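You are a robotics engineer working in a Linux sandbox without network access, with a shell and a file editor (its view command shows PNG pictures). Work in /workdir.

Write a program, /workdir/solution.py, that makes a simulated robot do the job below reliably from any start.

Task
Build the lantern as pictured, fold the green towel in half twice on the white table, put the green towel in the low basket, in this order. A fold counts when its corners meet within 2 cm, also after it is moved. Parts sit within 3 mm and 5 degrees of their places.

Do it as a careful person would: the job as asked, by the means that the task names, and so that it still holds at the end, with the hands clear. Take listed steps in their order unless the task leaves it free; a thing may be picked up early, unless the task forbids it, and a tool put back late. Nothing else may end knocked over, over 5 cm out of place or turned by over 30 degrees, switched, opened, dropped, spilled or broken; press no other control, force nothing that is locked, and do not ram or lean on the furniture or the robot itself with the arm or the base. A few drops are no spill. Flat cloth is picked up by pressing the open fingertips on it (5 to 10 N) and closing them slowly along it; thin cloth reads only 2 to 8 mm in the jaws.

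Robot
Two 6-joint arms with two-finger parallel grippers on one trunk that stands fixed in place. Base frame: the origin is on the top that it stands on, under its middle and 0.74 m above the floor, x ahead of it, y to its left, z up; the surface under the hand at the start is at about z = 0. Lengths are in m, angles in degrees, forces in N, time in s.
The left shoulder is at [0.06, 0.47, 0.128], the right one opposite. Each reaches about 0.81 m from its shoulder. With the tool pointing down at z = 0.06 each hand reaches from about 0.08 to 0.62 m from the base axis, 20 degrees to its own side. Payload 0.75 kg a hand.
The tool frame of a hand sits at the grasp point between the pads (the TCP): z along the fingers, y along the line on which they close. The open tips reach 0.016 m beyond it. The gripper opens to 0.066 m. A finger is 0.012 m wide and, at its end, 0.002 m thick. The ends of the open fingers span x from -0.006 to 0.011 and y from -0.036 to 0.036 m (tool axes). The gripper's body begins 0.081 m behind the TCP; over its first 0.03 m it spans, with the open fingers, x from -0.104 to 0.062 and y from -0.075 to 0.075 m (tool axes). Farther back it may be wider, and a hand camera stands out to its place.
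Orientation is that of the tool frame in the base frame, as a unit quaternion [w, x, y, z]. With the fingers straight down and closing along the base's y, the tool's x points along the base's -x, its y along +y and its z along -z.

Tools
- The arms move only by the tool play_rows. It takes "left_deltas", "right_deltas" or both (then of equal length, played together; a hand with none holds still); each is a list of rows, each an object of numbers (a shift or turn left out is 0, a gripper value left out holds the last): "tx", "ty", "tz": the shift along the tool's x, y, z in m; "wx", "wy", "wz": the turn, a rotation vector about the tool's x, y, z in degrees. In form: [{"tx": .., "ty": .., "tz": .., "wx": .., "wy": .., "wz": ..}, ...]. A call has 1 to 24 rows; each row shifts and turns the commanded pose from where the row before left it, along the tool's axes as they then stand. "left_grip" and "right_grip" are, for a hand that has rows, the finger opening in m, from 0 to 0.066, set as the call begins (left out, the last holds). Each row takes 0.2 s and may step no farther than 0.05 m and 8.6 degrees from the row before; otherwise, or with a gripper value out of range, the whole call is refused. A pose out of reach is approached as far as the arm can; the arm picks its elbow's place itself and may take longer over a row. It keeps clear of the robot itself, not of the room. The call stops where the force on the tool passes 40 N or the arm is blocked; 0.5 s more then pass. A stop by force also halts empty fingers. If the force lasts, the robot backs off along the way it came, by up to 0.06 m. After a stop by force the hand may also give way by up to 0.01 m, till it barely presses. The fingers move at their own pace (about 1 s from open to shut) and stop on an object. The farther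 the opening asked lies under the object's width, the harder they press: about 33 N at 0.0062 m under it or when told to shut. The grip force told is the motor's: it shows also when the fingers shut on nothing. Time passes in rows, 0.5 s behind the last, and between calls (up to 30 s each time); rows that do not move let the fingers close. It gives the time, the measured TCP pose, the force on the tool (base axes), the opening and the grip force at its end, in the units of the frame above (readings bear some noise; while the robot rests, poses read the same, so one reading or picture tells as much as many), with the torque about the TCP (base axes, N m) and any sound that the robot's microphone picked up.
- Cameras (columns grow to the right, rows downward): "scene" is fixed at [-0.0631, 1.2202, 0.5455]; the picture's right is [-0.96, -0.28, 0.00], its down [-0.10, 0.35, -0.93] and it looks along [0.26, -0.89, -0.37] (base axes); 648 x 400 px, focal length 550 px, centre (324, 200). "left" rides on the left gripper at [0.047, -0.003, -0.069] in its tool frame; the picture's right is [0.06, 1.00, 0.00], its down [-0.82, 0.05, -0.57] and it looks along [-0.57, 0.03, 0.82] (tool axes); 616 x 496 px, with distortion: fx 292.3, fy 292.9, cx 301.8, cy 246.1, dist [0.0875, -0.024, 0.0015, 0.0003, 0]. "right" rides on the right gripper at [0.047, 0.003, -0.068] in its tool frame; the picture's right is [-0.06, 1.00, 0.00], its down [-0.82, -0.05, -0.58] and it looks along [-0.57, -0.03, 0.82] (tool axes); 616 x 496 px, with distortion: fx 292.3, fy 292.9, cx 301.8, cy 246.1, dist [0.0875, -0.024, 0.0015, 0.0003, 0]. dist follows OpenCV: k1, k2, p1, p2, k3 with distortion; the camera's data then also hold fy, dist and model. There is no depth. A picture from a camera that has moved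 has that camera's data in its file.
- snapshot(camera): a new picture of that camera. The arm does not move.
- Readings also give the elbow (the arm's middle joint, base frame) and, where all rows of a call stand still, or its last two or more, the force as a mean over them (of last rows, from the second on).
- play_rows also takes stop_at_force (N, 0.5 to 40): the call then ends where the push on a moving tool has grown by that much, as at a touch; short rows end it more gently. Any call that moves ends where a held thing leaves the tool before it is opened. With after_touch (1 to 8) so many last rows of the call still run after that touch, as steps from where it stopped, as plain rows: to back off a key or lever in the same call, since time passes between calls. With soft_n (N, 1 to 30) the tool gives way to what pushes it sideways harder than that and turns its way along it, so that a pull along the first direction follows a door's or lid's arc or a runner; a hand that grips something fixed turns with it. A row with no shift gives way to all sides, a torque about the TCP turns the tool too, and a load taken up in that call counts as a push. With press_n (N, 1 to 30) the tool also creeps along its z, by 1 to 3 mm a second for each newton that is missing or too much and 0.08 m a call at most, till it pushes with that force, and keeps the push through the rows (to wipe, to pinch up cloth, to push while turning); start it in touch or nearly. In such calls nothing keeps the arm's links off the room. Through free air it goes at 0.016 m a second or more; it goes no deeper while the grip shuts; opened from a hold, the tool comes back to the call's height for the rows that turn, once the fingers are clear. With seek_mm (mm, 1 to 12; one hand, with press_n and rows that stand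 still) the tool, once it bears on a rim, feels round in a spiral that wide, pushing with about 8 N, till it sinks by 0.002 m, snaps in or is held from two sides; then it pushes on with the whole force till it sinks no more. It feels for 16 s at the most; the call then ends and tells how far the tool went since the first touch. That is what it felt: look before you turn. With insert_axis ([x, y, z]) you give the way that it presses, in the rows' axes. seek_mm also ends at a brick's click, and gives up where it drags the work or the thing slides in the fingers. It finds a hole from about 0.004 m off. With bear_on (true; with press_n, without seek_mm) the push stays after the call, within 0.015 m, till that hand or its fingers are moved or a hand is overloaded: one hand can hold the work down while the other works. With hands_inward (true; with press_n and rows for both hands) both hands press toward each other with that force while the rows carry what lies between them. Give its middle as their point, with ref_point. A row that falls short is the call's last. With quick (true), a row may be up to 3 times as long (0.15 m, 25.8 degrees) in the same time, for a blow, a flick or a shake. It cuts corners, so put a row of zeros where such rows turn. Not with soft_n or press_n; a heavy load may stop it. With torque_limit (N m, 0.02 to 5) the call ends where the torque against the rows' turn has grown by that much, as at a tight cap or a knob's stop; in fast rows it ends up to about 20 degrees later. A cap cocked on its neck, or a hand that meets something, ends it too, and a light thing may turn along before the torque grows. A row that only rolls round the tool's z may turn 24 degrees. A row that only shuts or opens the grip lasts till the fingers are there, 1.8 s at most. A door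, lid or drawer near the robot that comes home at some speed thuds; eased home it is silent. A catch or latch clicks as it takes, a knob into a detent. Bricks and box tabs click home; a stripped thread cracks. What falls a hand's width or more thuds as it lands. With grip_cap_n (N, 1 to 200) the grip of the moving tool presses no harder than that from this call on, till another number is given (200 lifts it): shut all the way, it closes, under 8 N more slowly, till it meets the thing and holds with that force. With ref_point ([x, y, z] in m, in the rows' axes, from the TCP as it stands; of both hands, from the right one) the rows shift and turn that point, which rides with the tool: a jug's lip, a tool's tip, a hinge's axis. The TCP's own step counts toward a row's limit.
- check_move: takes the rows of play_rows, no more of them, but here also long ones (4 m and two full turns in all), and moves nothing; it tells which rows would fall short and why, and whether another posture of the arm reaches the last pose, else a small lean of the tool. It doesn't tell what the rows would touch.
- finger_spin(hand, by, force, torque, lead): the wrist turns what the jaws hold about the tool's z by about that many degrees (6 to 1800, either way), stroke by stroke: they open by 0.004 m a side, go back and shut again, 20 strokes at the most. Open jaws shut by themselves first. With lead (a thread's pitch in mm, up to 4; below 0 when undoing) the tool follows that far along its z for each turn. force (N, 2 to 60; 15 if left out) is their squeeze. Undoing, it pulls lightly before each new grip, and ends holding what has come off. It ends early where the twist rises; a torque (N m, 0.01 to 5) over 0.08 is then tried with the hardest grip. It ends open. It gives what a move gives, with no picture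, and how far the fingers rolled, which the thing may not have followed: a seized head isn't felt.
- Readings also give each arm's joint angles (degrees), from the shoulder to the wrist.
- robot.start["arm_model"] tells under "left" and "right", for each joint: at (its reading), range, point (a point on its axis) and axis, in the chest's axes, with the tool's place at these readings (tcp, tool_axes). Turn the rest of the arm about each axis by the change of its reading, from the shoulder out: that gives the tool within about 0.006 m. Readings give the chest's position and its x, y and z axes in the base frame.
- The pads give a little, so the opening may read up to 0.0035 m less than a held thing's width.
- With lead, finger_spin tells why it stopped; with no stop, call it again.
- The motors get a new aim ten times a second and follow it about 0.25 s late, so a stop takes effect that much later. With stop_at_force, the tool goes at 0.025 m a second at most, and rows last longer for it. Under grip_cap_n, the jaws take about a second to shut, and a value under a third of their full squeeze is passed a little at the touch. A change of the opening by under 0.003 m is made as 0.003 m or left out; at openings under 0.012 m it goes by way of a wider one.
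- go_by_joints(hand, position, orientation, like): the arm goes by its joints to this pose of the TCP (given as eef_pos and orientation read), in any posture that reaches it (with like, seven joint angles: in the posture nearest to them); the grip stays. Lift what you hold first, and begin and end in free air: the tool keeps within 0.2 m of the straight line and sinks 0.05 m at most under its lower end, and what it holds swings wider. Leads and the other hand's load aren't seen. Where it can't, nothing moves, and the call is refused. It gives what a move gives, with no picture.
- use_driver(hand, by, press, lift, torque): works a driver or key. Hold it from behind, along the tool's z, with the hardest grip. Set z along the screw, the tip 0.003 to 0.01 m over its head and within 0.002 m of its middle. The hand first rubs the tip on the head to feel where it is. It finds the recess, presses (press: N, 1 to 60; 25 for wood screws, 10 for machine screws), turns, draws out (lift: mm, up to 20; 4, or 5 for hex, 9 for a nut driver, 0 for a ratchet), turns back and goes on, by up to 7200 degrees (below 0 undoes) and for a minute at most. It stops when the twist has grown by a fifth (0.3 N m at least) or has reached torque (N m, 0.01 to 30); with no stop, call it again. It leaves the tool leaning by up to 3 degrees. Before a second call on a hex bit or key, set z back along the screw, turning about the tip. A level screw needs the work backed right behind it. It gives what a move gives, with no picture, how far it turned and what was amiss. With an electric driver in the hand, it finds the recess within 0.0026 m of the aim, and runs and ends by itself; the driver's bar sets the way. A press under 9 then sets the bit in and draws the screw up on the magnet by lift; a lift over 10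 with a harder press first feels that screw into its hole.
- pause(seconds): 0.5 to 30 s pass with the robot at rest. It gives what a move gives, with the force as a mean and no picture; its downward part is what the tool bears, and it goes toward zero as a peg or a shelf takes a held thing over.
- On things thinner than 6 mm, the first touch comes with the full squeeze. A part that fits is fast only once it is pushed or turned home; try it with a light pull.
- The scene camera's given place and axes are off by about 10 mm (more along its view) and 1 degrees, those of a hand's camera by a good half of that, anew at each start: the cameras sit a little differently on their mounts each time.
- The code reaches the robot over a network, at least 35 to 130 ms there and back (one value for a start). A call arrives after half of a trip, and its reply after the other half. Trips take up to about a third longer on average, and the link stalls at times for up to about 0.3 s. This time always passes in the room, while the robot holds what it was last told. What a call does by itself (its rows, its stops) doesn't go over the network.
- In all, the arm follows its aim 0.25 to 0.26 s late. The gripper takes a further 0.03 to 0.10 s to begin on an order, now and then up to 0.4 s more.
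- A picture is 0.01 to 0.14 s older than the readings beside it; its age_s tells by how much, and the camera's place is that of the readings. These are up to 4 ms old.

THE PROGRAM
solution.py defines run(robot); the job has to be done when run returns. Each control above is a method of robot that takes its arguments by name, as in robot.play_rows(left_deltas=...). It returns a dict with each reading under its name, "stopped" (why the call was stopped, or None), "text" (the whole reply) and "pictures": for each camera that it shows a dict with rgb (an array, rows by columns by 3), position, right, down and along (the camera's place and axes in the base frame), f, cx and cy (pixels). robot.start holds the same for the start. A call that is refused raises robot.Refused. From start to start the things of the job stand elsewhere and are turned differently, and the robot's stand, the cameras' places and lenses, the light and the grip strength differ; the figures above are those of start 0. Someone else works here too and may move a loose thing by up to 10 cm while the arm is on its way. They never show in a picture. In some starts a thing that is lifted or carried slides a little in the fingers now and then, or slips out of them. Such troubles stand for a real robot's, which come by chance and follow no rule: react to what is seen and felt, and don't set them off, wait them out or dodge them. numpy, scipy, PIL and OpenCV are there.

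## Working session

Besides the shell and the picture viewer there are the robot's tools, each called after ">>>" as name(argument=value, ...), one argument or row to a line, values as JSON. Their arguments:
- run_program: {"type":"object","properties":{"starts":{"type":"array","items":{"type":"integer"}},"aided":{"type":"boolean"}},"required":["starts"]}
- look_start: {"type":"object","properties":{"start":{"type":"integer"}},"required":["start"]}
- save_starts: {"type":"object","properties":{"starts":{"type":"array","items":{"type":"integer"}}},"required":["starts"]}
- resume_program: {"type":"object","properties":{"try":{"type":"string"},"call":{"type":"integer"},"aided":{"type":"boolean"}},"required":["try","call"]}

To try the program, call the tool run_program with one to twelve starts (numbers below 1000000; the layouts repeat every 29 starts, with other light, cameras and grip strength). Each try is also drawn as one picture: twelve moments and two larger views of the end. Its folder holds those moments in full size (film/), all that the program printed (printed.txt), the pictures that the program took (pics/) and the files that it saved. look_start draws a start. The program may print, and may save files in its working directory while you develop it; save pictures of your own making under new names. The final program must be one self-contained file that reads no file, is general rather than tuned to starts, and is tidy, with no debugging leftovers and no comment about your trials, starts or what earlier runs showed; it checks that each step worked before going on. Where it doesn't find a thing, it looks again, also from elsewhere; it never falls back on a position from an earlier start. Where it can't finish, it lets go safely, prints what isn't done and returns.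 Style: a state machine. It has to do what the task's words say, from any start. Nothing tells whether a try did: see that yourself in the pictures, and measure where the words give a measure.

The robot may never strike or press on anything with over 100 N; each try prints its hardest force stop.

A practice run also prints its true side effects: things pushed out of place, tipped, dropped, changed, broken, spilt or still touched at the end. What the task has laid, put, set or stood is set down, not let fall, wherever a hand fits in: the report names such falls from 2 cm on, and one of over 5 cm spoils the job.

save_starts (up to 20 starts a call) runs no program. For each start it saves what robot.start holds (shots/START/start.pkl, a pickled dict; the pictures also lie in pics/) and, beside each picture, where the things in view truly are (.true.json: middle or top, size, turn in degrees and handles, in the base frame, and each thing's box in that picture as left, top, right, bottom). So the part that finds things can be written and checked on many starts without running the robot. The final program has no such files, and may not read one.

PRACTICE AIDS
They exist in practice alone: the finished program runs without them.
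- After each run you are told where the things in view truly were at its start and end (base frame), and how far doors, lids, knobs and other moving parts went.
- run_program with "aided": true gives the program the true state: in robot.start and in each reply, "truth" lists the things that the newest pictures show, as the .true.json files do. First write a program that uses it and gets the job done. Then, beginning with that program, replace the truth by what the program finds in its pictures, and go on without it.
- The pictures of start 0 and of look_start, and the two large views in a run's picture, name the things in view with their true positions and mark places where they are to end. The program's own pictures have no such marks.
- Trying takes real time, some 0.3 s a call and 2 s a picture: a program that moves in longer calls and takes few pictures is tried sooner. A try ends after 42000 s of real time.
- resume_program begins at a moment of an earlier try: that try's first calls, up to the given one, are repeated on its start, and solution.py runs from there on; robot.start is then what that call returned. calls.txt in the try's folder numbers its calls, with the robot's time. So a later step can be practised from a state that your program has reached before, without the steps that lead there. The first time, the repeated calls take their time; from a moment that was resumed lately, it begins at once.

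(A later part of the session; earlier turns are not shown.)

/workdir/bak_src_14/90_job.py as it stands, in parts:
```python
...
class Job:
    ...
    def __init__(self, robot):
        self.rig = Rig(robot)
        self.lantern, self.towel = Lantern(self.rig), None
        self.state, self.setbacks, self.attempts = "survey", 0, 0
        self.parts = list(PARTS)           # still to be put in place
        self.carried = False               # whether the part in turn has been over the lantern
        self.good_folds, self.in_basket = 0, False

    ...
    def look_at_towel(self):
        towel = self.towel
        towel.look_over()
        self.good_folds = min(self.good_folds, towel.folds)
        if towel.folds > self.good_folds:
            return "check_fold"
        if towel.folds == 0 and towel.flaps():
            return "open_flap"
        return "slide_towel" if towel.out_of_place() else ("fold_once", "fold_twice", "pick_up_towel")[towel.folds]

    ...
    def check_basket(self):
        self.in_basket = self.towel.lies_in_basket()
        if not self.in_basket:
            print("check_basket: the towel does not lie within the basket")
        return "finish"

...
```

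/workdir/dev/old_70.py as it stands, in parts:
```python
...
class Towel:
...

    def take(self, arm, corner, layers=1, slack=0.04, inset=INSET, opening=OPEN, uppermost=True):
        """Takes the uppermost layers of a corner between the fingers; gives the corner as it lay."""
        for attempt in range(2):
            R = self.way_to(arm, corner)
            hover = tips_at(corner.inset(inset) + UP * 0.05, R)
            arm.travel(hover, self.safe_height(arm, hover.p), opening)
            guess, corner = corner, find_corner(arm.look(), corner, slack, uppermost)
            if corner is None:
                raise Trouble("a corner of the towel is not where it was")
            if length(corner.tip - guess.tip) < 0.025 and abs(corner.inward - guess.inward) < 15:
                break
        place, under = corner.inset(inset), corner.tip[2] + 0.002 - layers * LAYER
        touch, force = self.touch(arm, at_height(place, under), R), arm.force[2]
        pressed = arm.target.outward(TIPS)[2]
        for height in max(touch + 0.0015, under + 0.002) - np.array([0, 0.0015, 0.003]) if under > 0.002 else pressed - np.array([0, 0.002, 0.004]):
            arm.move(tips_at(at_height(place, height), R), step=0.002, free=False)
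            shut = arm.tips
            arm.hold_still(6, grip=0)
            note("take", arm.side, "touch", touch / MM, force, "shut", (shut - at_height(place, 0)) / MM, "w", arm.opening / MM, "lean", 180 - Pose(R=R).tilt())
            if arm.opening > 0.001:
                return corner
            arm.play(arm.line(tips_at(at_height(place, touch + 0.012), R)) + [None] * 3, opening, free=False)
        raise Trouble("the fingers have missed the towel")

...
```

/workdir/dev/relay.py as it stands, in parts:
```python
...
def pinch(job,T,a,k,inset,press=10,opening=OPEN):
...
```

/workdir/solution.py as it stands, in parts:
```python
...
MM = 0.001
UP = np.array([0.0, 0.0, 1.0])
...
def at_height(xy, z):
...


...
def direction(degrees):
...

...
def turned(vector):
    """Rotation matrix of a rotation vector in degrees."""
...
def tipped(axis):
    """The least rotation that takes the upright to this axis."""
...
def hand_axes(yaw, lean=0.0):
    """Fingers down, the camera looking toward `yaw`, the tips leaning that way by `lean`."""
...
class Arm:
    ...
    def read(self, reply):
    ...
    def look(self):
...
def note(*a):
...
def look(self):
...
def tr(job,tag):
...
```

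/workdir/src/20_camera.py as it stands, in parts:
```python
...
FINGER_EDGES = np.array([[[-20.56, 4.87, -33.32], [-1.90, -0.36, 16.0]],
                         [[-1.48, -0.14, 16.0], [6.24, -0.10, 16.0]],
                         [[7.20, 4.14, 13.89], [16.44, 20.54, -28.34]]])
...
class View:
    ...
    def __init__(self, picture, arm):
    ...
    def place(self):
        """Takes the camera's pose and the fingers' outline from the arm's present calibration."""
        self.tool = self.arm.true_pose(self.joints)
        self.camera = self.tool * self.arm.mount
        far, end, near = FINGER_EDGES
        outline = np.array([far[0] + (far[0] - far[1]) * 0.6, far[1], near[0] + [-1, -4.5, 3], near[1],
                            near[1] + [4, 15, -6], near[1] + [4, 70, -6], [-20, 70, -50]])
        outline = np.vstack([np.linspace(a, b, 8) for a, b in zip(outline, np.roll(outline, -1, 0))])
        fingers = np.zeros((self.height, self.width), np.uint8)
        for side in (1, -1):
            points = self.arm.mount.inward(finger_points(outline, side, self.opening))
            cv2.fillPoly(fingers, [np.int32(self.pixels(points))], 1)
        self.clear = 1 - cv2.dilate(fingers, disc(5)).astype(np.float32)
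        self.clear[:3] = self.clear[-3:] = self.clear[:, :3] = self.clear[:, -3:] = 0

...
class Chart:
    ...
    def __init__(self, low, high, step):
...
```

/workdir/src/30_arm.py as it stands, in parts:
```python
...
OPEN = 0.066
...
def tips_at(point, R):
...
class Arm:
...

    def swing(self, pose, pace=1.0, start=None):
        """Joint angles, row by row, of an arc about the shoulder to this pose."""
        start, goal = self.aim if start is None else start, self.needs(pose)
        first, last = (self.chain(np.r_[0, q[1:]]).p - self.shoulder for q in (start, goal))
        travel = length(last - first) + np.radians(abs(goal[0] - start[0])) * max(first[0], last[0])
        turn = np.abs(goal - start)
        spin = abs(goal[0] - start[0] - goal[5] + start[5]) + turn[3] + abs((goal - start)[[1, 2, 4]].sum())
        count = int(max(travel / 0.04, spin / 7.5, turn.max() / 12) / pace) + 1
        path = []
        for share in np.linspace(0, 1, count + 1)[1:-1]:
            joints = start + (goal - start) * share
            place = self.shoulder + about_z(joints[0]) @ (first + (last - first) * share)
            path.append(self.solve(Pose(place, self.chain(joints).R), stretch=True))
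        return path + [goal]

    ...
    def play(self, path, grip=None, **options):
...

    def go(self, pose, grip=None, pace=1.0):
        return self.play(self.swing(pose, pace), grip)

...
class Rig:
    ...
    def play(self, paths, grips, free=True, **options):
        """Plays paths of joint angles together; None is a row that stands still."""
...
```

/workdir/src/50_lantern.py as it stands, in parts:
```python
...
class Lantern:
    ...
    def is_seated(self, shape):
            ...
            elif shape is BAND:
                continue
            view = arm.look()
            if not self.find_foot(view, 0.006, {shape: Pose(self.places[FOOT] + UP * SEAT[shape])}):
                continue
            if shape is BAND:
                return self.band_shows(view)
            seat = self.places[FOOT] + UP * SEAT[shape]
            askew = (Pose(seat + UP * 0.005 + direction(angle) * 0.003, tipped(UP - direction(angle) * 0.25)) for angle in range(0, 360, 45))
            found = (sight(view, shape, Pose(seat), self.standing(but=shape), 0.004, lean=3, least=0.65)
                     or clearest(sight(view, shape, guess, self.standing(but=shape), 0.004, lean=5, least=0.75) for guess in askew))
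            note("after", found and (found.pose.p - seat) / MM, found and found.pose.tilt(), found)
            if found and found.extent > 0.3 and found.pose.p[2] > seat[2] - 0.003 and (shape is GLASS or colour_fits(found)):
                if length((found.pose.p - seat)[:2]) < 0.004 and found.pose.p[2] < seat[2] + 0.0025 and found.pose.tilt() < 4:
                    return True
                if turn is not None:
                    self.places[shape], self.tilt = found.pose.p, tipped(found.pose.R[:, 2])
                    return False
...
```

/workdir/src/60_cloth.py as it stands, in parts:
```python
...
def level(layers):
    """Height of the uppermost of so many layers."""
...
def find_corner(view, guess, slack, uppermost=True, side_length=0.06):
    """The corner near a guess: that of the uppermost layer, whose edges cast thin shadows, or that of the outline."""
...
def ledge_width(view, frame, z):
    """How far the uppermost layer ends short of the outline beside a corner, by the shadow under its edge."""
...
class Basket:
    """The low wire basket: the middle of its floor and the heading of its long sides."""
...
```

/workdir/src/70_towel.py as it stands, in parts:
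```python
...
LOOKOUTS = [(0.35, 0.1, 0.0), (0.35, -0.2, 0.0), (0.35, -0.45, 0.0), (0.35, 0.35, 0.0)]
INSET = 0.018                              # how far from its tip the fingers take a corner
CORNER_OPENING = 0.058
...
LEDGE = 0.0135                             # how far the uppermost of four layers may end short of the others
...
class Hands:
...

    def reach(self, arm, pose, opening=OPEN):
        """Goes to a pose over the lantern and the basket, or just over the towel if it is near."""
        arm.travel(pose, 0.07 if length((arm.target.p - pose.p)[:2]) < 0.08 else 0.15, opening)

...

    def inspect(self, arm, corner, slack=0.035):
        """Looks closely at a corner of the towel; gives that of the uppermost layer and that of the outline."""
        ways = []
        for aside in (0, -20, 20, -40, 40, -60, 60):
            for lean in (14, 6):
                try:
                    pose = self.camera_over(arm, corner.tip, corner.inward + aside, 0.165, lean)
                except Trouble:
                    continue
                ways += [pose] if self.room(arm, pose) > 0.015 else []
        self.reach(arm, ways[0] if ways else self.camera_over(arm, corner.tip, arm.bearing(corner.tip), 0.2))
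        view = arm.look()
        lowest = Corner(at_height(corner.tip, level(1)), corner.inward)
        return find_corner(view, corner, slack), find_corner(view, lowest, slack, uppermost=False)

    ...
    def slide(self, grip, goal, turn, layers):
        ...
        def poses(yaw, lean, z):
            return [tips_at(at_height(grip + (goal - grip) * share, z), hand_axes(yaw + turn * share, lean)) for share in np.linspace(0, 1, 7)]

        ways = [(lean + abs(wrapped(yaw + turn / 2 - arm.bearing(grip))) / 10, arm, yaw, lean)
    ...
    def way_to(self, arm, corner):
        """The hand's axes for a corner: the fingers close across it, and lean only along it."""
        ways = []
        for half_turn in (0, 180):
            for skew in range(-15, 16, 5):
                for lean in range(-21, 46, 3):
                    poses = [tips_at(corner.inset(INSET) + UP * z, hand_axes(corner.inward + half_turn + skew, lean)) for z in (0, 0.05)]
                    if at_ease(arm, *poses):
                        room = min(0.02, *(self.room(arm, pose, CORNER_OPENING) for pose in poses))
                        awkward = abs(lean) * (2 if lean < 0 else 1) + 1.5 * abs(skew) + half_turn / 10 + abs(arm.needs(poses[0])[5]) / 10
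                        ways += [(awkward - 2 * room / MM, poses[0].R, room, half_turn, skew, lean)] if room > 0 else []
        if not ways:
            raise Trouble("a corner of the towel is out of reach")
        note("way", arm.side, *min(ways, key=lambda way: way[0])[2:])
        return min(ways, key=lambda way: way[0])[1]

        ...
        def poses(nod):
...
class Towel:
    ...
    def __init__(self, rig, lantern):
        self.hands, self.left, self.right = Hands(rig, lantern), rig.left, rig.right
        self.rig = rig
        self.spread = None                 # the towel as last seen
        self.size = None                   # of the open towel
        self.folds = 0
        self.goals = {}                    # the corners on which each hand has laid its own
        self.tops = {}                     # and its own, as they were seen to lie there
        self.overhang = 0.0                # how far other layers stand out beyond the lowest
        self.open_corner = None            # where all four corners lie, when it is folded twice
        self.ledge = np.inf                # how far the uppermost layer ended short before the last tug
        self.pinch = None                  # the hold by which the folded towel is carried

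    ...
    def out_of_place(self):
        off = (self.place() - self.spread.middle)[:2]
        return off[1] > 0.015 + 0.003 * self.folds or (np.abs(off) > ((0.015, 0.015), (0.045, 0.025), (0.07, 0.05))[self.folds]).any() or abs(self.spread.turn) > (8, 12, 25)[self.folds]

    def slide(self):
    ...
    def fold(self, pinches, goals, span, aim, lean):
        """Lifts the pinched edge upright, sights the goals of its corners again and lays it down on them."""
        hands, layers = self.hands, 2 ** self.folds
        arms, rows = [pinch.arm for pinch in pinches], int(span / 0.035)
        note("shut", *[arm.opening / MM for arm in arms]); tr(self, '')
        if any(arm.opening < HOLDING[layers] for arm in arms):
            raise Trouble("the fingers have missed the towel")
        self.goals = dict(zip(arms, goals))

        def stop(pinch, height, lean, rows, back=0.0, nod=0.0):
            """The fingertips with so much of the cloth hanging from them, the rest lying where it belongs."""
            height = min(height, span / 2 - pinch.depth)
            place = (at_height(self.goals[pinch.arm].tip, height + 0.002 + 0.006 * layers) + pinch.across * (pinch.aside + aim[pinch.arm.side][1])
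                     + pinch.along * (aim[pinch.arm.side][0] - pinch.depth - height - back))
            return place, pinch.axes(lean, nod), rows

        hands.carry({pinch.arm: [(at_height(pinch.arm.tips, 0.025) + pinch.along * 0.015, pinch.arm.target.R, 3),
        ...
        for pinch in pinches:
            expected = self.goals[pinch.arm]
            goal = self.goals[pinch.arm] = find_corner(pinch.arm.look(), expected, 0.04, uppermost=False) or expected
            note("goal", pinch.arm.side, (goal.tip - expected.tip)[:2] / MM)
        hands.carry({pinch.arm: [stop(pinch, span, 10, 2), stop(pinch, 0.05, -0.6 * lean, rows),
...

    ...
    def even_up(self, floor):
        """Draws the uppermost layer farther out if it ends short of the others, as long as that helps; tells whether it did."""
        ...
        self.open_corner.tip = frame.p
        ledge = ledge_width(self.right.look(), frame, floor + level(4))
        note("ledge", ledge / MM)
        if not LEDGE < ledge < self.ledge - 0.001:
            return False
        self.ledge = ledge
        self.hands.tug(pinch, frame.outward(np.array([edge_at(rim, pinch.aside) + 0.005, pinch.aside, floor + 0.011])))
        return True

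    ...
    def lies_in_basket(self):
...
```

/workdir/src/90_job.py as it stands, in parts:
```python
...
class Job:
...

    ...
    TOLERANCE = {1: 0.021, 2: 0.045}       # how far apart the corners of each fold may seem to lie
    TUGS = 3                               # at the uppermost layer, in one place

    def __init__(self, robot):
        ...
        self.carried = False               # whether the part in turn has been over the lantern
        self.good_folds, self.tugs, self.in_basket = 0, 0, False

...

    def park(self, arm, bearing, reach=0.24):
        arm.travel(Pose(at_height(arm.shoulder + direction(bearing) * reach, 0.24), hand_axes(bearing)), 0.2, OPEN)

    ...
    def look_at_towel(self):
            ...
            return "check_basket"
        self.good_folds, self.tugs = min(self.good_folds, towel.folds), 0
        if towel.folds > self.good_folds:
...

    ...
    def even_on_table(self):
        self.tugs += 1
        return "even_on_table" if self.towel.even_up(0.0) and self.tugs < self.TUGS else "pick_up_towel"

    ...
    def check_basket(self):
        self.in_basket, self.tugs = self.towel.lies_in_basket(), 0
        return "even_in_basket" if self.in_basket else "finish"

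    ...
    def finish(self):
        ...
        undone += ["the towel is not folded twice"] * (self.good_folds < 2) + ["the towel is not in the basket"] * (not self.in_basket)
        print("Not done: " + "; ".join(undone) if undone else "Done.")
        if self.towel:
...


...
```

```bash
cd /workdir && python3 - <<'E'
def sub(f,a,b):
    s=open(f).read(); assert s.count(a)==1,(f,a,s.count(a)); open(f,'w').write(s.replace(a,b))
T='src/70_towel.py'; J='src/90_job.py'
sub(T,'''        ledge = ledge_width(self.right.look(), frame, floor + level(4))
        note("ledge", ledge / MM)
        if not LEDGE < ledge < self.ledge - 0.001:
            return False
        self.ledge = ledge
''','''        before, self.ledge = self.ledge, ledge_width(self.right.look(), frame, floor + level(4))
        note("ledge", self.ledge / MM)
        if not LEDGE < self.ledge < before - 0.0015:
            return False
''')
sub(T,"# how far the uppermost layer ended short before the last tug","# how far the uppermost layer was last seen to end short there")
sub(J,"    TUGS = 3                               # at the uppermost layer, in one place\n","")
sub(J,"self.good_folds, self.tugs, self.in_basket = 0, 0, False","self.good_folds, self.in_basket = 0, False")
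sub(J,"self.good_folds, self.tugs = min(self.good_folds, towel.folds), 0","self.good_folds = min(self.good_folds, towel.folds)")
sub(J,'''        self.tugs += 1
        return "even_on_table" if self.towel.even_up(0.0) and self.tugs < self.TUGS else''','''        return "even_on_table" if self.towel.even_up(0.0) else''')
sub(J,'''        self.tugs += 1
        return "even_in_basket" if self.towel.even_up(Basket.FLOOR) and self.tugs < self.TUGS else''','''        return "even_in_basket" if self.towel.even_up(Basket.FLOOR) else''')
sub(J,"self.in_basket, self.tugs = self.towel.lies_in_basket(), 0","self.in_basket = self.towel.lies_in_basket()")
sub(J,'''        print("Not done: "''','''        if self.in_basket and self.towel.ledge > self.TOLERANCE[1]:
            undone.append("the corners of the towel are not seen to meet")
        print("Not done: "''')
E
cat > final.sh <<'E'
#!/bin/bash
# builds the tidy solution.py
cd /workdir; cat src/*.py | grep -v -E '^\s*note\(|^\s*at = arm\.tips' | sed -e "s/; tr(self, '')//" > solution.py
python3 -c "import ast;ast.parse(open('/workdir/solution.py').read())" && wc -l solution.py; grep -n -E 'note\(|\btr\(|truth|open\(|pickle|print\(' solution.py
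E
chmod +x final.sh; ./final.sh; python3 -m pyflakes solution.py 2>&1 | head; sed -n 80,200p src/20_camera.py; cat src/60_cloth.py
```

```text
2226 solution.py
2072:            print(f"{self.state}: {trouble}")
2177:            print("check_fold: the corners do not meet")
2214:        print("Not done: " + "; ".join(undone) if undone else "Done.")
python3.13: No module named pyflakes
        gain = 1 + r2 * (k1 + r2 * (k2 + r2 * k3))
        bent = [x * gain + 2 * p1 * x * y + p2 * (r2 + 2 * x * x), y * gain + p1 * (r2 + 2 * y * y) + 2 * p2 * x * y]
        return np.stack(bent, -1) * self.focal + self.centre

    def project(self, points):
        return self.pixels(self.camera.inward(points))

    def shows(self, pixels):
        return sample(self.clear, pixels) > 0.99

    def from_above(self, chart, z=0.0):
        """The picture laid on the level z as a chart, and where that is valid."""
        pixels = self.project(chart.points(z))
        return sample(self.light, pixels), self.shows(pixels)


class Chart:
    """A grid on the table; rows run along x, columns along y."""

    def __init__(self, low, high, step):
        self.low, self.step = np.array(low[:2], float), step
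        self.shape = tuple(np.ceil((np.array(high[:2]) - self.low) / step).astype(int))

    def points(self, z=0.0):
        xy = self.place(np.moveaxis(np.indices(self.shape), 0, -1))
        return np.dstack([xy, np.full(self.shape, z)])

    def place(self, cells):
        return self.low + np.asarray(cells) * self.step

    def cell(self, points):
        return (np.asarray(points)[..., :2] - self.low) / self.step

    def lookup(self, image, points):
        return sample(image.astype(np.float32), self.cell(points)[..., ::-1])


def find_mount(views, nominal):
    """Where the camera sits on the hand, from the outline of the open fingers."""
    view = views[0]
    image = np.mean([v.light for v in views], axis=0)

    def outline(start):
        shares = [np.linspace(start, 0.94, 24), np.linspace(0.25, 0.75, 6), np.linspace(0.06, 1 - start, 24)]
        points = np.vstack([a + (b - a) * s[:, None] for (a, b), s in zip(FINGER_EDGES, shares)])
        ahead = points + np.vstack([np.tile(unit(b - a), (len(s), 1)) for (a, b), s in zip(FINGER_EDGES, shares)])
        both = [np.vstack([finger_points(p, side, view.opening) for side in (1, -1)]) for p in (points, ahead)]
        return both[0], both[1], np.repeat([1, -1], len(points))[:, None]

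    def mount(error):
        return Pose(nominal.p + error[:3] * MM, turned(error[3:]) @ nominal.R)

    def drawn(error, points, ahead, sides):
        pixels = view.pixels(mount(error).inward(points))
        along = unit(view.pixels(mount(error).inward(ahead)) - pixels)
        return pixels, along[:, ::-1] * [1, -1] * sides

    shifts = np.mgrid[-22:23:2, -16:17:2, -22:23:2].reshape(3, -1).T
    tips = outline(0.45)
    normals = drawn(np.zeros(6), *tips)[1]
    pixels = view.pixels(nominal.inward(tips[0][None] - shifts[:, None] * MM))
    bright = blurred(np.clip(image[..., 1] / 0.25, 0, 1), 2.5)
    score = (sample(bright, pixels + 5 * normals) - sample(bright, pixels - 5 * normals)).mean(1)
    error = np.r_[shifts[score.argmax()], 0.0, 0.0, 0.0]
    for start, reach in ((0.45, 9), (0.25, 6), (0.06, 4), (0.06, 2)):
        edges = outline(start)
        pixels, normals = drawn(error, *edges)
        found, contrast = find_steps(image, pixels, normals, np.full(3, 1 / 3), reach)
        good = (contrast > 0.4) & (found > 3).all(1) & (found < [view.width - 4, view.height - 4]).all(1)

        def misfit(e):
            gaps = ((drawn(e, *edges)[0] - found) * normals).sum(1)
            return np.r_[gaps[good] / 0.6, e[:3] / 8, e[3:] / 0.7]

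        fit = least_squares(misfit, error, loss="cauchy")
        error = fit.x
    if (np.abs(fit.fun[:-6]) < 1).sum() < 55:
        raise Trouble("the fingers do not stand out in the pictures")
    return mount(error)



# ---------------------------------------------------------------- finding the towel and the basket

LAYER = 0.005                              # what each layer of the towel adds to its height


def level(layers):
    """Height of the uppermost of so many layers."""
    return layers * LAYER - 0.002


def cloth_from_above(view, chart, z):
    """On a chart: how much each place looks like the towel, its brightness, and where the view shows it."""
    light, valid = view.from_above(chart, z)
    light = light * view.white / view.white[1] / view.arm.tint + 0.002
    green = np.log(light[..., 1] / light[..., 0]) + 0.5 * np.log(light[..., 1] / light[..., 2])
    return np.float32(np.clip((green - 0.15) / 0.25, 0, 1)), np.float32(np.log(light[..., 1] + 0.01)), np.float32(valid)


def slid(image, cells):
    """The image as it is so many cells farther on."""
    return cv2.warpAffine(image, np.float32([[1, 0, -cells[1]], [0, 1, -cells[0]]]), image.shape[::-1])


def line_mean(image, along, start, end):
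    """The mean of an image along a line from each of its cells."""
    half = int(max(abs(start), abs(end))) + 1
    kernel = np.zeros((2 * half + 1, 2 * half + 1), np.float32)
    np.add.at(kernel, tuple(np.int32(np.round(half + np.outer(along[:2], np.linspace(start, end, 200))))), 1 / 200)
    return cv2.filter2D(image, -1, kernel, borderType=cv2.BORDER_CONSTANT)


class Corner:
    """A corner of the cloth, with the heading from its tip into the cloth."""

    def __init__(self, tip, inward, score=0.0):
        self.tip, self.inward, self.score = np.array(tip, float), inward, score

    def inset(self, depth):
        return self.tip + direction(self.inward) * depth


def find_corner(view, guess, slack, uppermost=True, side_length=0.06):
    """The corner near a guess: that of the uppermost layer, whose edges cast thin shadows, or that of the outline."""
    step = MM if slack < 0.05 else 2 * MM
    chart = Chart(guess.tip - slack - side_length - 0.02, guess.tip + slack + side_length + 0.02, step)
    green, bright, valid = cloth_from_above(view, chart, guess.tip[2])
    scores, headings = [], []
    for side in (1, -1):
        angles, rays = guess.inward + side * 45 + np.arange(-24, 25, 3), []
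        for angle in angles:
            along, out = direction(angle), direction(angle + side * 90) * MM / step
            greens, brights = (line_mean(image, along, -0.004 / step, 0.004 / step) for image in (green, bright))
            inside, outside = slid(greens, -2.5 * out), slid(greens, 2.5 * out)
            edge = inside - outside
            if uppermost:
                shadow = slid(brights, 2 * out)
                depth = np.minimum(slid(brights, -2 * out), slid(brights, 11 * out) + 0.02) - shadow
                edge = 0.6 * edge + inside * outside * depth / (np.abs(depth) + 0.08)
            shown = np.float32(slid(valid, -6 * out) + slid(valid, 11 * out) > 1.99)
            total, count = (line_mean(np.float32(image), along, 0.003 / step, side_length / step) for image in (edge * shown, shown))
            rays.append(total / (count + 0.15) * 1.15 - 0.003 * abs(angle - angles.mean()))
        scores.append(np.max(rays, axis=0))
        headings.append(angles[np.argmax(rays, axis=0)])
    away = np.linalg.norm(chart.points(guess.tip[2]) - guess.tip, axis=2) / slack
    merit = np.where((away < 1) & (valid > 0), scores[0] + scores[1] + 0.5 * np.minimum(*scores) - 0.15 * away, -1)
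    cell = np.unravel_index(merit.argmax(), merit.shape)
    score = min(scores[0][cell], scores[1][cell])
    note("corner", chart.place(cell) / MM, headings[0][cell], headings[1][cell], "%.2f %.2f" % (scores[0][cell], scores[1][cell]))
    if merit[cell] < 0 or score < 0.38:
        return None
    return Corner(at_height(chart.place(cell), guess.tip[2]), (headings[0][cell] + headings[1][cell]) / 2, score)


def ledge_width(view, frame, z):
    """How far the uppermost layer ends short of the outline beside a corner, by the shadow under its edge."""
    chart = Chart(frame.p - 0.09, frame.p + 0.09, MM)
    green, bright, _ = cloth_from_above(view, chart, z)
    inward, beside, shadows = np.arange(-0.008, 0.045, MM), np.arange(0.012, 0.06, MM), []
    for skew in range(-12, 13, 3):
        lines = frame.outward(direction(0) * inward[:, None, None] + direction(skew - 90) * beside[:, None])
        greens, brights = (chart.lookup(image, lines).mean(1) for image in (green, bright))
        shadows.append((brights[5:] - brights[1:-4]) * (greens[:-5] > 0.8))
    return inward[3 + np.max(shadows, axis=0).argmax()] if np.max(shadows) > 0.2 else 0.0


class Spread:
    """The towel's outline in some views, and the four-sided figure that it fills or would fill if it lay open."""

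    def __init__(self, views, z):
        self.chart = chart = Chart((0.0, -0.62), (0.72, 0.62), 0.002)
        seen, green = np.zeros((2, *chart.shape))
        for view in views:
            cloth, _, valid = cloth_from_above(view, chart, z)
            weight = valid * (view.camera.p[2] / np.sum((chart.points() - view.camera.p) ** 2, axis=2)) ** 2
            seen, green = seen + weight, green + weight * cloth
        mask = cv2.morphologyEx(np.uint8(green > 0.5 * seen), cv2.MORPH_OPEN, disc(2))
        count, labels, stats, _ = cv2.connectedComponentsWithStats(mask)
        areas = np.r_[0, stats[1:, cv2.CC_STAT_AREA]] * chart.step ** 2
        self.mask, self.area, self.z = np.uint8(labels == areas.argmax()), areas.max(), z
        cells = max(cv2.findContours(self.mask, cv2.RETR_EXTERNAL, cv2.CHAIN_APPROX_NONE)[0], key=len)[:, 0, ::-1]
        self.rim = chart.place(cells)
        self.unseen = self.rim[cv2.erode(np.uint8(seen > 0), disc(3))[tuple(cells.T)] == 0]

    def measure(self):
        """Finds the corners, the middle, the heading of the sides that run away from the robot, and the size."""
        self.corners = self.four_sides(self.z)
        for corner in self.corners:
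            outermost = self.rim[(self.rim @ direction(corner.inward)[:2]).argmin()]
            if self.flap(corner) is None and length(outermost - corner.tip[:2]) < 0.035:
                corner.tip = at_height(outermost, self.z) - direction(corner.inward) * 0.003
        a, b, c, d = (at_height(corner.tip, 0) for corner in self.corners)
        self.middle, self.turn = (a + b + c + d) / 4, heading(b + c - a - d + np.cross(c + d - a - b, UP))
        self.depth, self.width = length(b + c - a - d) / 2, length(c + d - a - b) / 2
        return self

    def leading_spot(self, way, margin):
        """The place on the towel that lies foremost when it slides this way, a margin inside its rim."""
        inside = cv2.distanceTransform(self.mask, cv2.DIST_L2, 5) * self.chart.step
        spots = self.middle + unit(way) * np.arange(0, 0.3, 0.005)[:, None]
        return spots[np.flatnonzero(np.r_[True, self.chart.lookup(inside, spots)[1:] >= margin]).max()]

    def four_sides(self, z):
        """The corners in turn: near right, far right, far left, near left."""
        tangents = np.roll(self.rim, -6, 0) - np.roll(self.rim, 6, 0)
        facing = np.degrees(np.arctan2(tangents[:, 1], tangents[:, 0])) - 90
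        turn = max(range(-44, 46), key=lambda t: np.exp(-(((facing - t + 45) % 90 - 45) / 8) ** 2).sum() * (1 - abs(t) / 200))
        sides = []
        for nominal in turn + np.array([180, 270, 0, 90]):
            lines = []
            for angle in nominal + np.arange(-18, 19):
                normal = direction(angle)[:2]
                offsets = self.rim[np.abs(wrapped(facing - angle)) < 25] @ normal
                support = (np.abs(offsets - offsets[:, None]) < 0.003).sum(1)
                lines += [(support.max(), angle, offsets[support == support.max()].mean())] if len(offsets) else []
            if not lines:
                raise Trouble("the towel's outline has no four sides")
            sides.append(max(lines)[1:])
        return [Corner(at_height(np.linalg.solve([direction(a)[:2], direction(b)[:2]], [s, t]), z), a + wrapped(b - a) / 2 + 180)
                for (a, s), (b, t) in zip(sides, sides[1:] + sides[:1])]

    def flap(self, corner):
        """Where a corner should lie that has been turned over onto the towel; None if it lies out flat."""
        nearest = self.rim[np.linalg.norm(self.rim - corner.tip[:2], axis=1).argmin()]
        if length(nearest - corner.tip[:2]) < 0.025:
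            return None
        crease = self.rim[np.linalg.norm(self.rim - nearest, axis=1) < 0.7 * length(nearest - corner.tip[:2])]
        normal = at_height(np.linalg.svd(crease - crease.mean(0), full_matrices=False)[2][1], 0)
        depth = (at_height(crease.mean(0), 0) - corner.tip) @ normal
        tip = corner.tip + normal * 2 * depth
        return Corner(at_height(tip, level(2)), 2 * heading(normal) + 180 - corner.inward)


class Basket:
    """The low wire basket: the middle of its floor and the heading of its long sides."""

    LENGTH, WIDTH, HEIGHT = 0.368, 0.188, 0.068    # of its rim
    FLOOR = 0.005

    def __init__(self, middle, turn):
        self.frame, self.middle, self.turn = Pose(middle, about_z(turn)), middle, turn

    def clearance(self, points):
        beyond = np.abs(self.frame.inward(points)) - [self.LENGTH / 2, self.WIDTH / 2, self.HEIGHT]
        return np.where(beyond.max(1) > 0, np.linalg.norm(np.maximum(beyond, 0), axis=1), beyond.max(1)).min()

    def overstep(self, points):
        """How far beyond its walls those of the points lie that are lower than its rim."""
        beyond = np.abs(self.frame.inward(points)) - [self.LENGTH / 2, self.WIDTH / 2, self.HEIGHT]
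        return beyond[beyond[:, 2] < 0.003, :2].max()


def find_basket(views, near, sides_needed, turns=np.arange(-90, 90, 1.5)):
    """The basket near a place, by the dark wire of its rim; None unless so many of its sides show."""
    chart = Chart(near - 0.42, near + 0.42, 0.003)
    wire, seen = np.zeros((2, *chart.shape), np.float32)
    for view in views:
        light, valid = view.from_above(chart, Basket.HEIGHT)
        bright = np.log(light[..., 1] + 0.02)
        valid = cv2.erode(np.uint8(valid & ~(cv2.morphologyEx(np.uint8(is_green(light)), cv2.MORPH_OPEN, disc(3)) > 0)), disc(2))
        wire += valid * np.clip(cv2.morphologyEx(bright, cv2.MORPH_BLACKHAT, disc(3)), 0, 1.2) * np.clip(1.5 - 5 * light[..., 1], 0, 1)
        seen += valid
    shown = np.float32(seen > 0)
    wire = blurred(wire / np.maximum(seen, 1), 0.6)
    best = (0.0, None, None)
    for turn in turns:
        sides = []
        for angle, long, apart in ((turn, Basket.LENGTH, Basket.WIDTH), (turn + 90, Basket.WIDTH, Basket.LENGTH)):
            half, out = (long / 2 - 0.015) / chart.step, direction(angle + 90) / chart.step
            total, count = (line_mean(image, direction(angle), -half, half) for image in (wire, shown))
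            line = total / (count + 0.1)
            sides += [slid(line, out * way * apart / 2) - 0.5 * slid(line, out * way * (apart / 2 + 0.009)) for way in (1, -1)]
        merit = np.mean(sides, axis=0) + np.sort(sides, axis=0)[-sides_needed]
        if merit.max() > best[0]:
            cell = np.unravel_index(merit.argmax(), merit.shape)
            best = (merit.max(), Basket(at_height(chart.place(cell), 0), turn), sorted(side[cell] for side in sides))
    note("basket", best[1] and best[1].middle / MM, best[1] and best[1].turn, np.array(best[2] or [0]) * 100)
    return best[1] if best[1] and best[2][-sides_needed] > 0.3 else None
```

```bash
cd /workdir && cat > dev/unused.py <<'E'
import ast,collections,re,builtins
src=open('/workdir/solution.py').read(); t=ast.parse(src)
loads=collections.Counter(); attr=collections.Counter()
for n in ast.walk(t):
    if isinstance(n,ast.Name) and isinstance(n.ctx,ast.Load): loads[n.id]+=1
    if isinstance(n,ast.Attribute) and isinstance(n.ctx,ast.Load): attr[n.attr]+=1
for n in ast.walk(t):
    if isinstance(n,(ast.FunctionDef,ast.ClassDef)) and not n.name.startswith('__') and not loads[n.name] and not attr[n.name] and '"%s"'%n.name not in src: print('unused def',n.name)
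    if isinstance(n,ast.Attribute) and isinstance(n.ctx,ast.Store) and not attr[n.attr]: print('unused attr',n.attr,n.lineno)
    if isinstance(n,ast.FunctionDef):
        l={x.id for x in ast.walk(n) if isinstance(x,ast.Name) and isinstance(x.ctx,ast.Load)}
        s={x.id for x in ast.walk(n) if isinstance(x,ast.Name) and isinstance(x.ctx,ast.Store)}|{a.arg for a in n.args.args}
        u=s-l-{'_','attempt','self'}
        if u: print('unused local',n.name,u)
for n in t.body:
    if isinstance(n,ast.Assign):
        for x in ast.walk(n):
            if isinstance(x,ast.Name) and isinstance(x.ctx,ast.Store) and not loads[x.id]: print('unused const',x.id)
stored={x.id for x in ast.walk(t) if isinstance(x,ast.Name) and isinstance(x.ctx,ast.Store)}|{x.arg for x in ast.walk(t) if isinstance(x,ast.arg)}|{x.name for x in ast.walk(t) if isinstance(x,(ast.FunctionDef,ast.ClassDef,ast.ExceptHandler))}
print('undefined',set(loads)-stored-set(dir(builtins)))
# default parameters that no call sets
for n in ast.walk(t):
    if isinstance(n,ast.FunctionDef) and n.args.defaults and n.name!='__init__':
        args=[a.arg for a in n.args.args if a.arg!='self']
        calls=[c for c in ast.walk(t) if isinstance(c,ast.Call) and getattr(c.func,'id',getattr(c.func,'attr',None))==n.name]
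        for i,a in list(enumerate(args))[-len(n.args.defaults):]:
            if not any(len(c.args)>i or any(k.arg==a for k in c.keywords) for c in calls): print('never set',n.name,a)
print('long',[(i+1,len(l)) for i,l in enumerate(src.split('\n')) if len(l)>140]); print('blank runs',[src[:m.start()].count('\n') for m in re.finditer(r'\n{4,}',src)])
E
python3 dev/unused.py
```

```text
unused def run
unused local place {'end'}
unused local __init__ {'count'}
unused local fold {'goal'}
unused attr force 307
unused attr score 1345
undefined {'least_squares', 'np', 'cv2', 'Rotation'}
never set find_corner side_length
never set go pace
never set reach opening
never set inspect slack
never set park reach
long [(1293, 141), (1670, 143), (1913, 185), (1935, 146)]
blank runs []
```

```bash
cd /workdir && python3 - <<'E'
def sub(f,a,b):
    s=open(f).read(); assert s.count(a)==1,(f,a,s.count(a)); open(f,'w').write(s.replace(a,b))
C='src/20_camera.py';A='src/30_arm.py';L='src/50_lantern.py';K='src/60_cloth.py';T='src/70_towel.py'; J='src/90_job.py'
sub(C,"far, end, near = FINGER_EDGES","far, _, near = FINGER_EDGES")
sub(K,"count, labels, stats, _ = cv2","_, labels, stats, _ = cv2")
sub(T,'''            goal = self.goals[pinch.arm] = find_corner(pinch.arm.look(), expected, 0.04, uppermost=False) or expected
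            note("goal", pinch.arm.side, (goal.tip''','''            self.goals[pinch.arm] = find_corner(pinch.arm.look(), expected, 0.04, uppermost=False) or expected
            note("goal", pinch.arm.side, (self.goals[pinch.arm].tip''')
sub(K,'''    def __init__(self, tip, inward, score=0.0):
        self.tip, self.inward, self.score = np.array(tip, float), inward, score''','''    def __init__(self, tip, inward):
        self.tip, self.inward = np.array(tip, float), inward''')
sub(K,"(headings[0][cell] + headings[1][cell]) / 2, score)","(headings[0][cell] + headings[1][cell]) / 2)")
sub(K,"uppermost=True, side_length=0.06):","uppermost=True):")
sub(K,"    step = MM if slack < 0.05 else 2 * MM\n","    step, side_length = MM, 0.06\n")
sub(A,"def swing(self, pose, pace=1.0, start=None):","def swing(self, pose, start=None):")
sub(A,"turn.max() / 12) / pace) + 1","turn.max() / 12)) + 1")
sub(A,'''    def go(self, pose, grip=None, pace=1.0):
        return self.play(self.swing(pose, pace), grip)''','''    def go(self, pose, grip=None):
        return self.play(self.swing(pose), grip)''')
sub(T,"def reach(self, arm, pose, opening=OPEN):","def reach(self, arm, pose):")
sub(T,"< 0.08 else 0.15, opening)","< 0.08 else 0.15, OPEN)")
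sub(T,"def inspect(self, arm, corner, slack=0.035):","def inspect(self, arm, corner):")
sub(T,"find_corner(view, corner, slack), find_corner(view, lowest, slack, uppermost=False)","find_corner(view, corner, 0.035), find_corner(view, lowest, 0.035, uppermost=False)")
sub(J,"def park(self, arm, bearing, reach=0.24):","def park(self, arm, bearing):")
sub(J,"direction(bearing) * reach, 0.24)","direction(bearing) * 0.24, 0.24)")
sub(T,"ways += [(awkward - 2 * room / MM, poses[0].R, room, half_turn, skew, lean)] if room > 0 else []","ways += [(awkward - 2 * room / MM, poses[0].R)] if room > 0 else []")
sub(T,'''        note("way", arm.side, *min(ways, key=lambda way: way[0])[2:])\n''',"")
sub(T,'''        return off[1] > 0.015 + 0.003 * self.folds or (np.abs(off) > ((0.015, 0.015), (0.045, 0.025), (0.07, 0.05))[self.folds]).any() or abs(self.spread.turn) > (8, 12, 25)[self.folds]
''','''        along, leftward, rightward, turn = LEEWAY[self.folds]
        return abs(off[0]) > along or not -leftward < off[1] < rightward or abs(self.spread.turn) > turn
''')
sub(T,'''INSET = 0.018 ''','''# How far the towel may lie from its place, by the number of folds: ahead or back, to the left, to the right, turned.
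LEEWAY = [(0.015, 0.015, 0.015, 8), (0.045, 0.025, 0.018, 12), (0.07, 0.05, 0.021, 25)]
INSET = 0.018 ''')
sub(T,'''            return [tips_at(at_height(grip + (goal - grip) * share, z), hand_axes(yaw + turn * share, lean)) for share in np.linspace(0, 1, 7)]''','''            return [tips_at(at_height(grip + (goal - grip) * share, z), hand_axes(yaw + turn * share, lean))
                    for share in np.linspace(0, 1, 7)]''')
sub(L,'''tipped(UP - direction(angle) * 0.25)) for angle in range(0, 360, 45))''','''tipped(UP - direction(angle) * 0.25))
                     for angle in range(0, 360, 45))''')
E
sed -i "s/|^\\\\s\*at = arm\\\\.tips'/|^\\\\s*at = arm\\\\.tips|self\\\\.force = '/" final.sh; cat final.sh; ./final.sh; python3 dev/unused.py; grep -n "find_corner(" src/*.py | cut -c1-170; sed -n '/^def clearance/,/^class Lantern/p' solution.py
```

```text
#!/bin/bash
# builds the tidy solution.py
cd /workdir; cat src/*.py | grep -v -E '^\s*note\(|^\s*at = arm\.tips|self\.force = ' | sed -e "s/; tr(self, '')//" > solution.py
python3 -c "import ast;ast.parse(open('/workdir/solution.py').read())" && wc -l solution.py; grep -n -E 'note\(|\btr\(|truth|open\(|pickle|print\(' solution.py
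2230 solution.py
2076:            print(f"{self.state}: {trouble}")
2181:            print("check_fold: the corners do not meet")
2218:        print("Not done: " + "; ".join(undone) if undone else "Done.")
unused def run
undefined {'least_squares', 'Rotation', 'cv2', 'np'}
long [(1939, 146)]
blank runs []
src/60_cloth.py:44:def find_corner(view, guess, slack, uppermost=True):
src/70_towel.py:147:        return find_corner(view, corner, 0.035), find_corner(view, lowest, 0.035, uppermost=False)
src/70_towel.py:204:            guess, corner = corner, find_corner(arm.look(), corner, 0.04)
src/70_towel.py:245:            guess, corner = corner, find_corner(view, Corner(at_height(corner.tip, height), corner.inward), 0.035, uppermost=False)
src/70_towel.py:453:            self.goals[pinch.arm] = find_corner(pinch.arm.look(), expected, 0.04, uppermost=False) or expected
def clearance(points, posts):
    """Least distance of points from upright posts (x, y, radius, height)."""
    aside = np.linalg.norm(points[:, None, :2] - posts[:, :2], axis=2) - posts[:, 2]
    above = points[:, 2:] - posts[:, 3]
    return np.where((aside > 0) & (above > 0), np.hypot(aside, above), np.maximum(aside, above)).min()


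def is_lying(part):
    return part.tilt() > 45


class Lantern:
```

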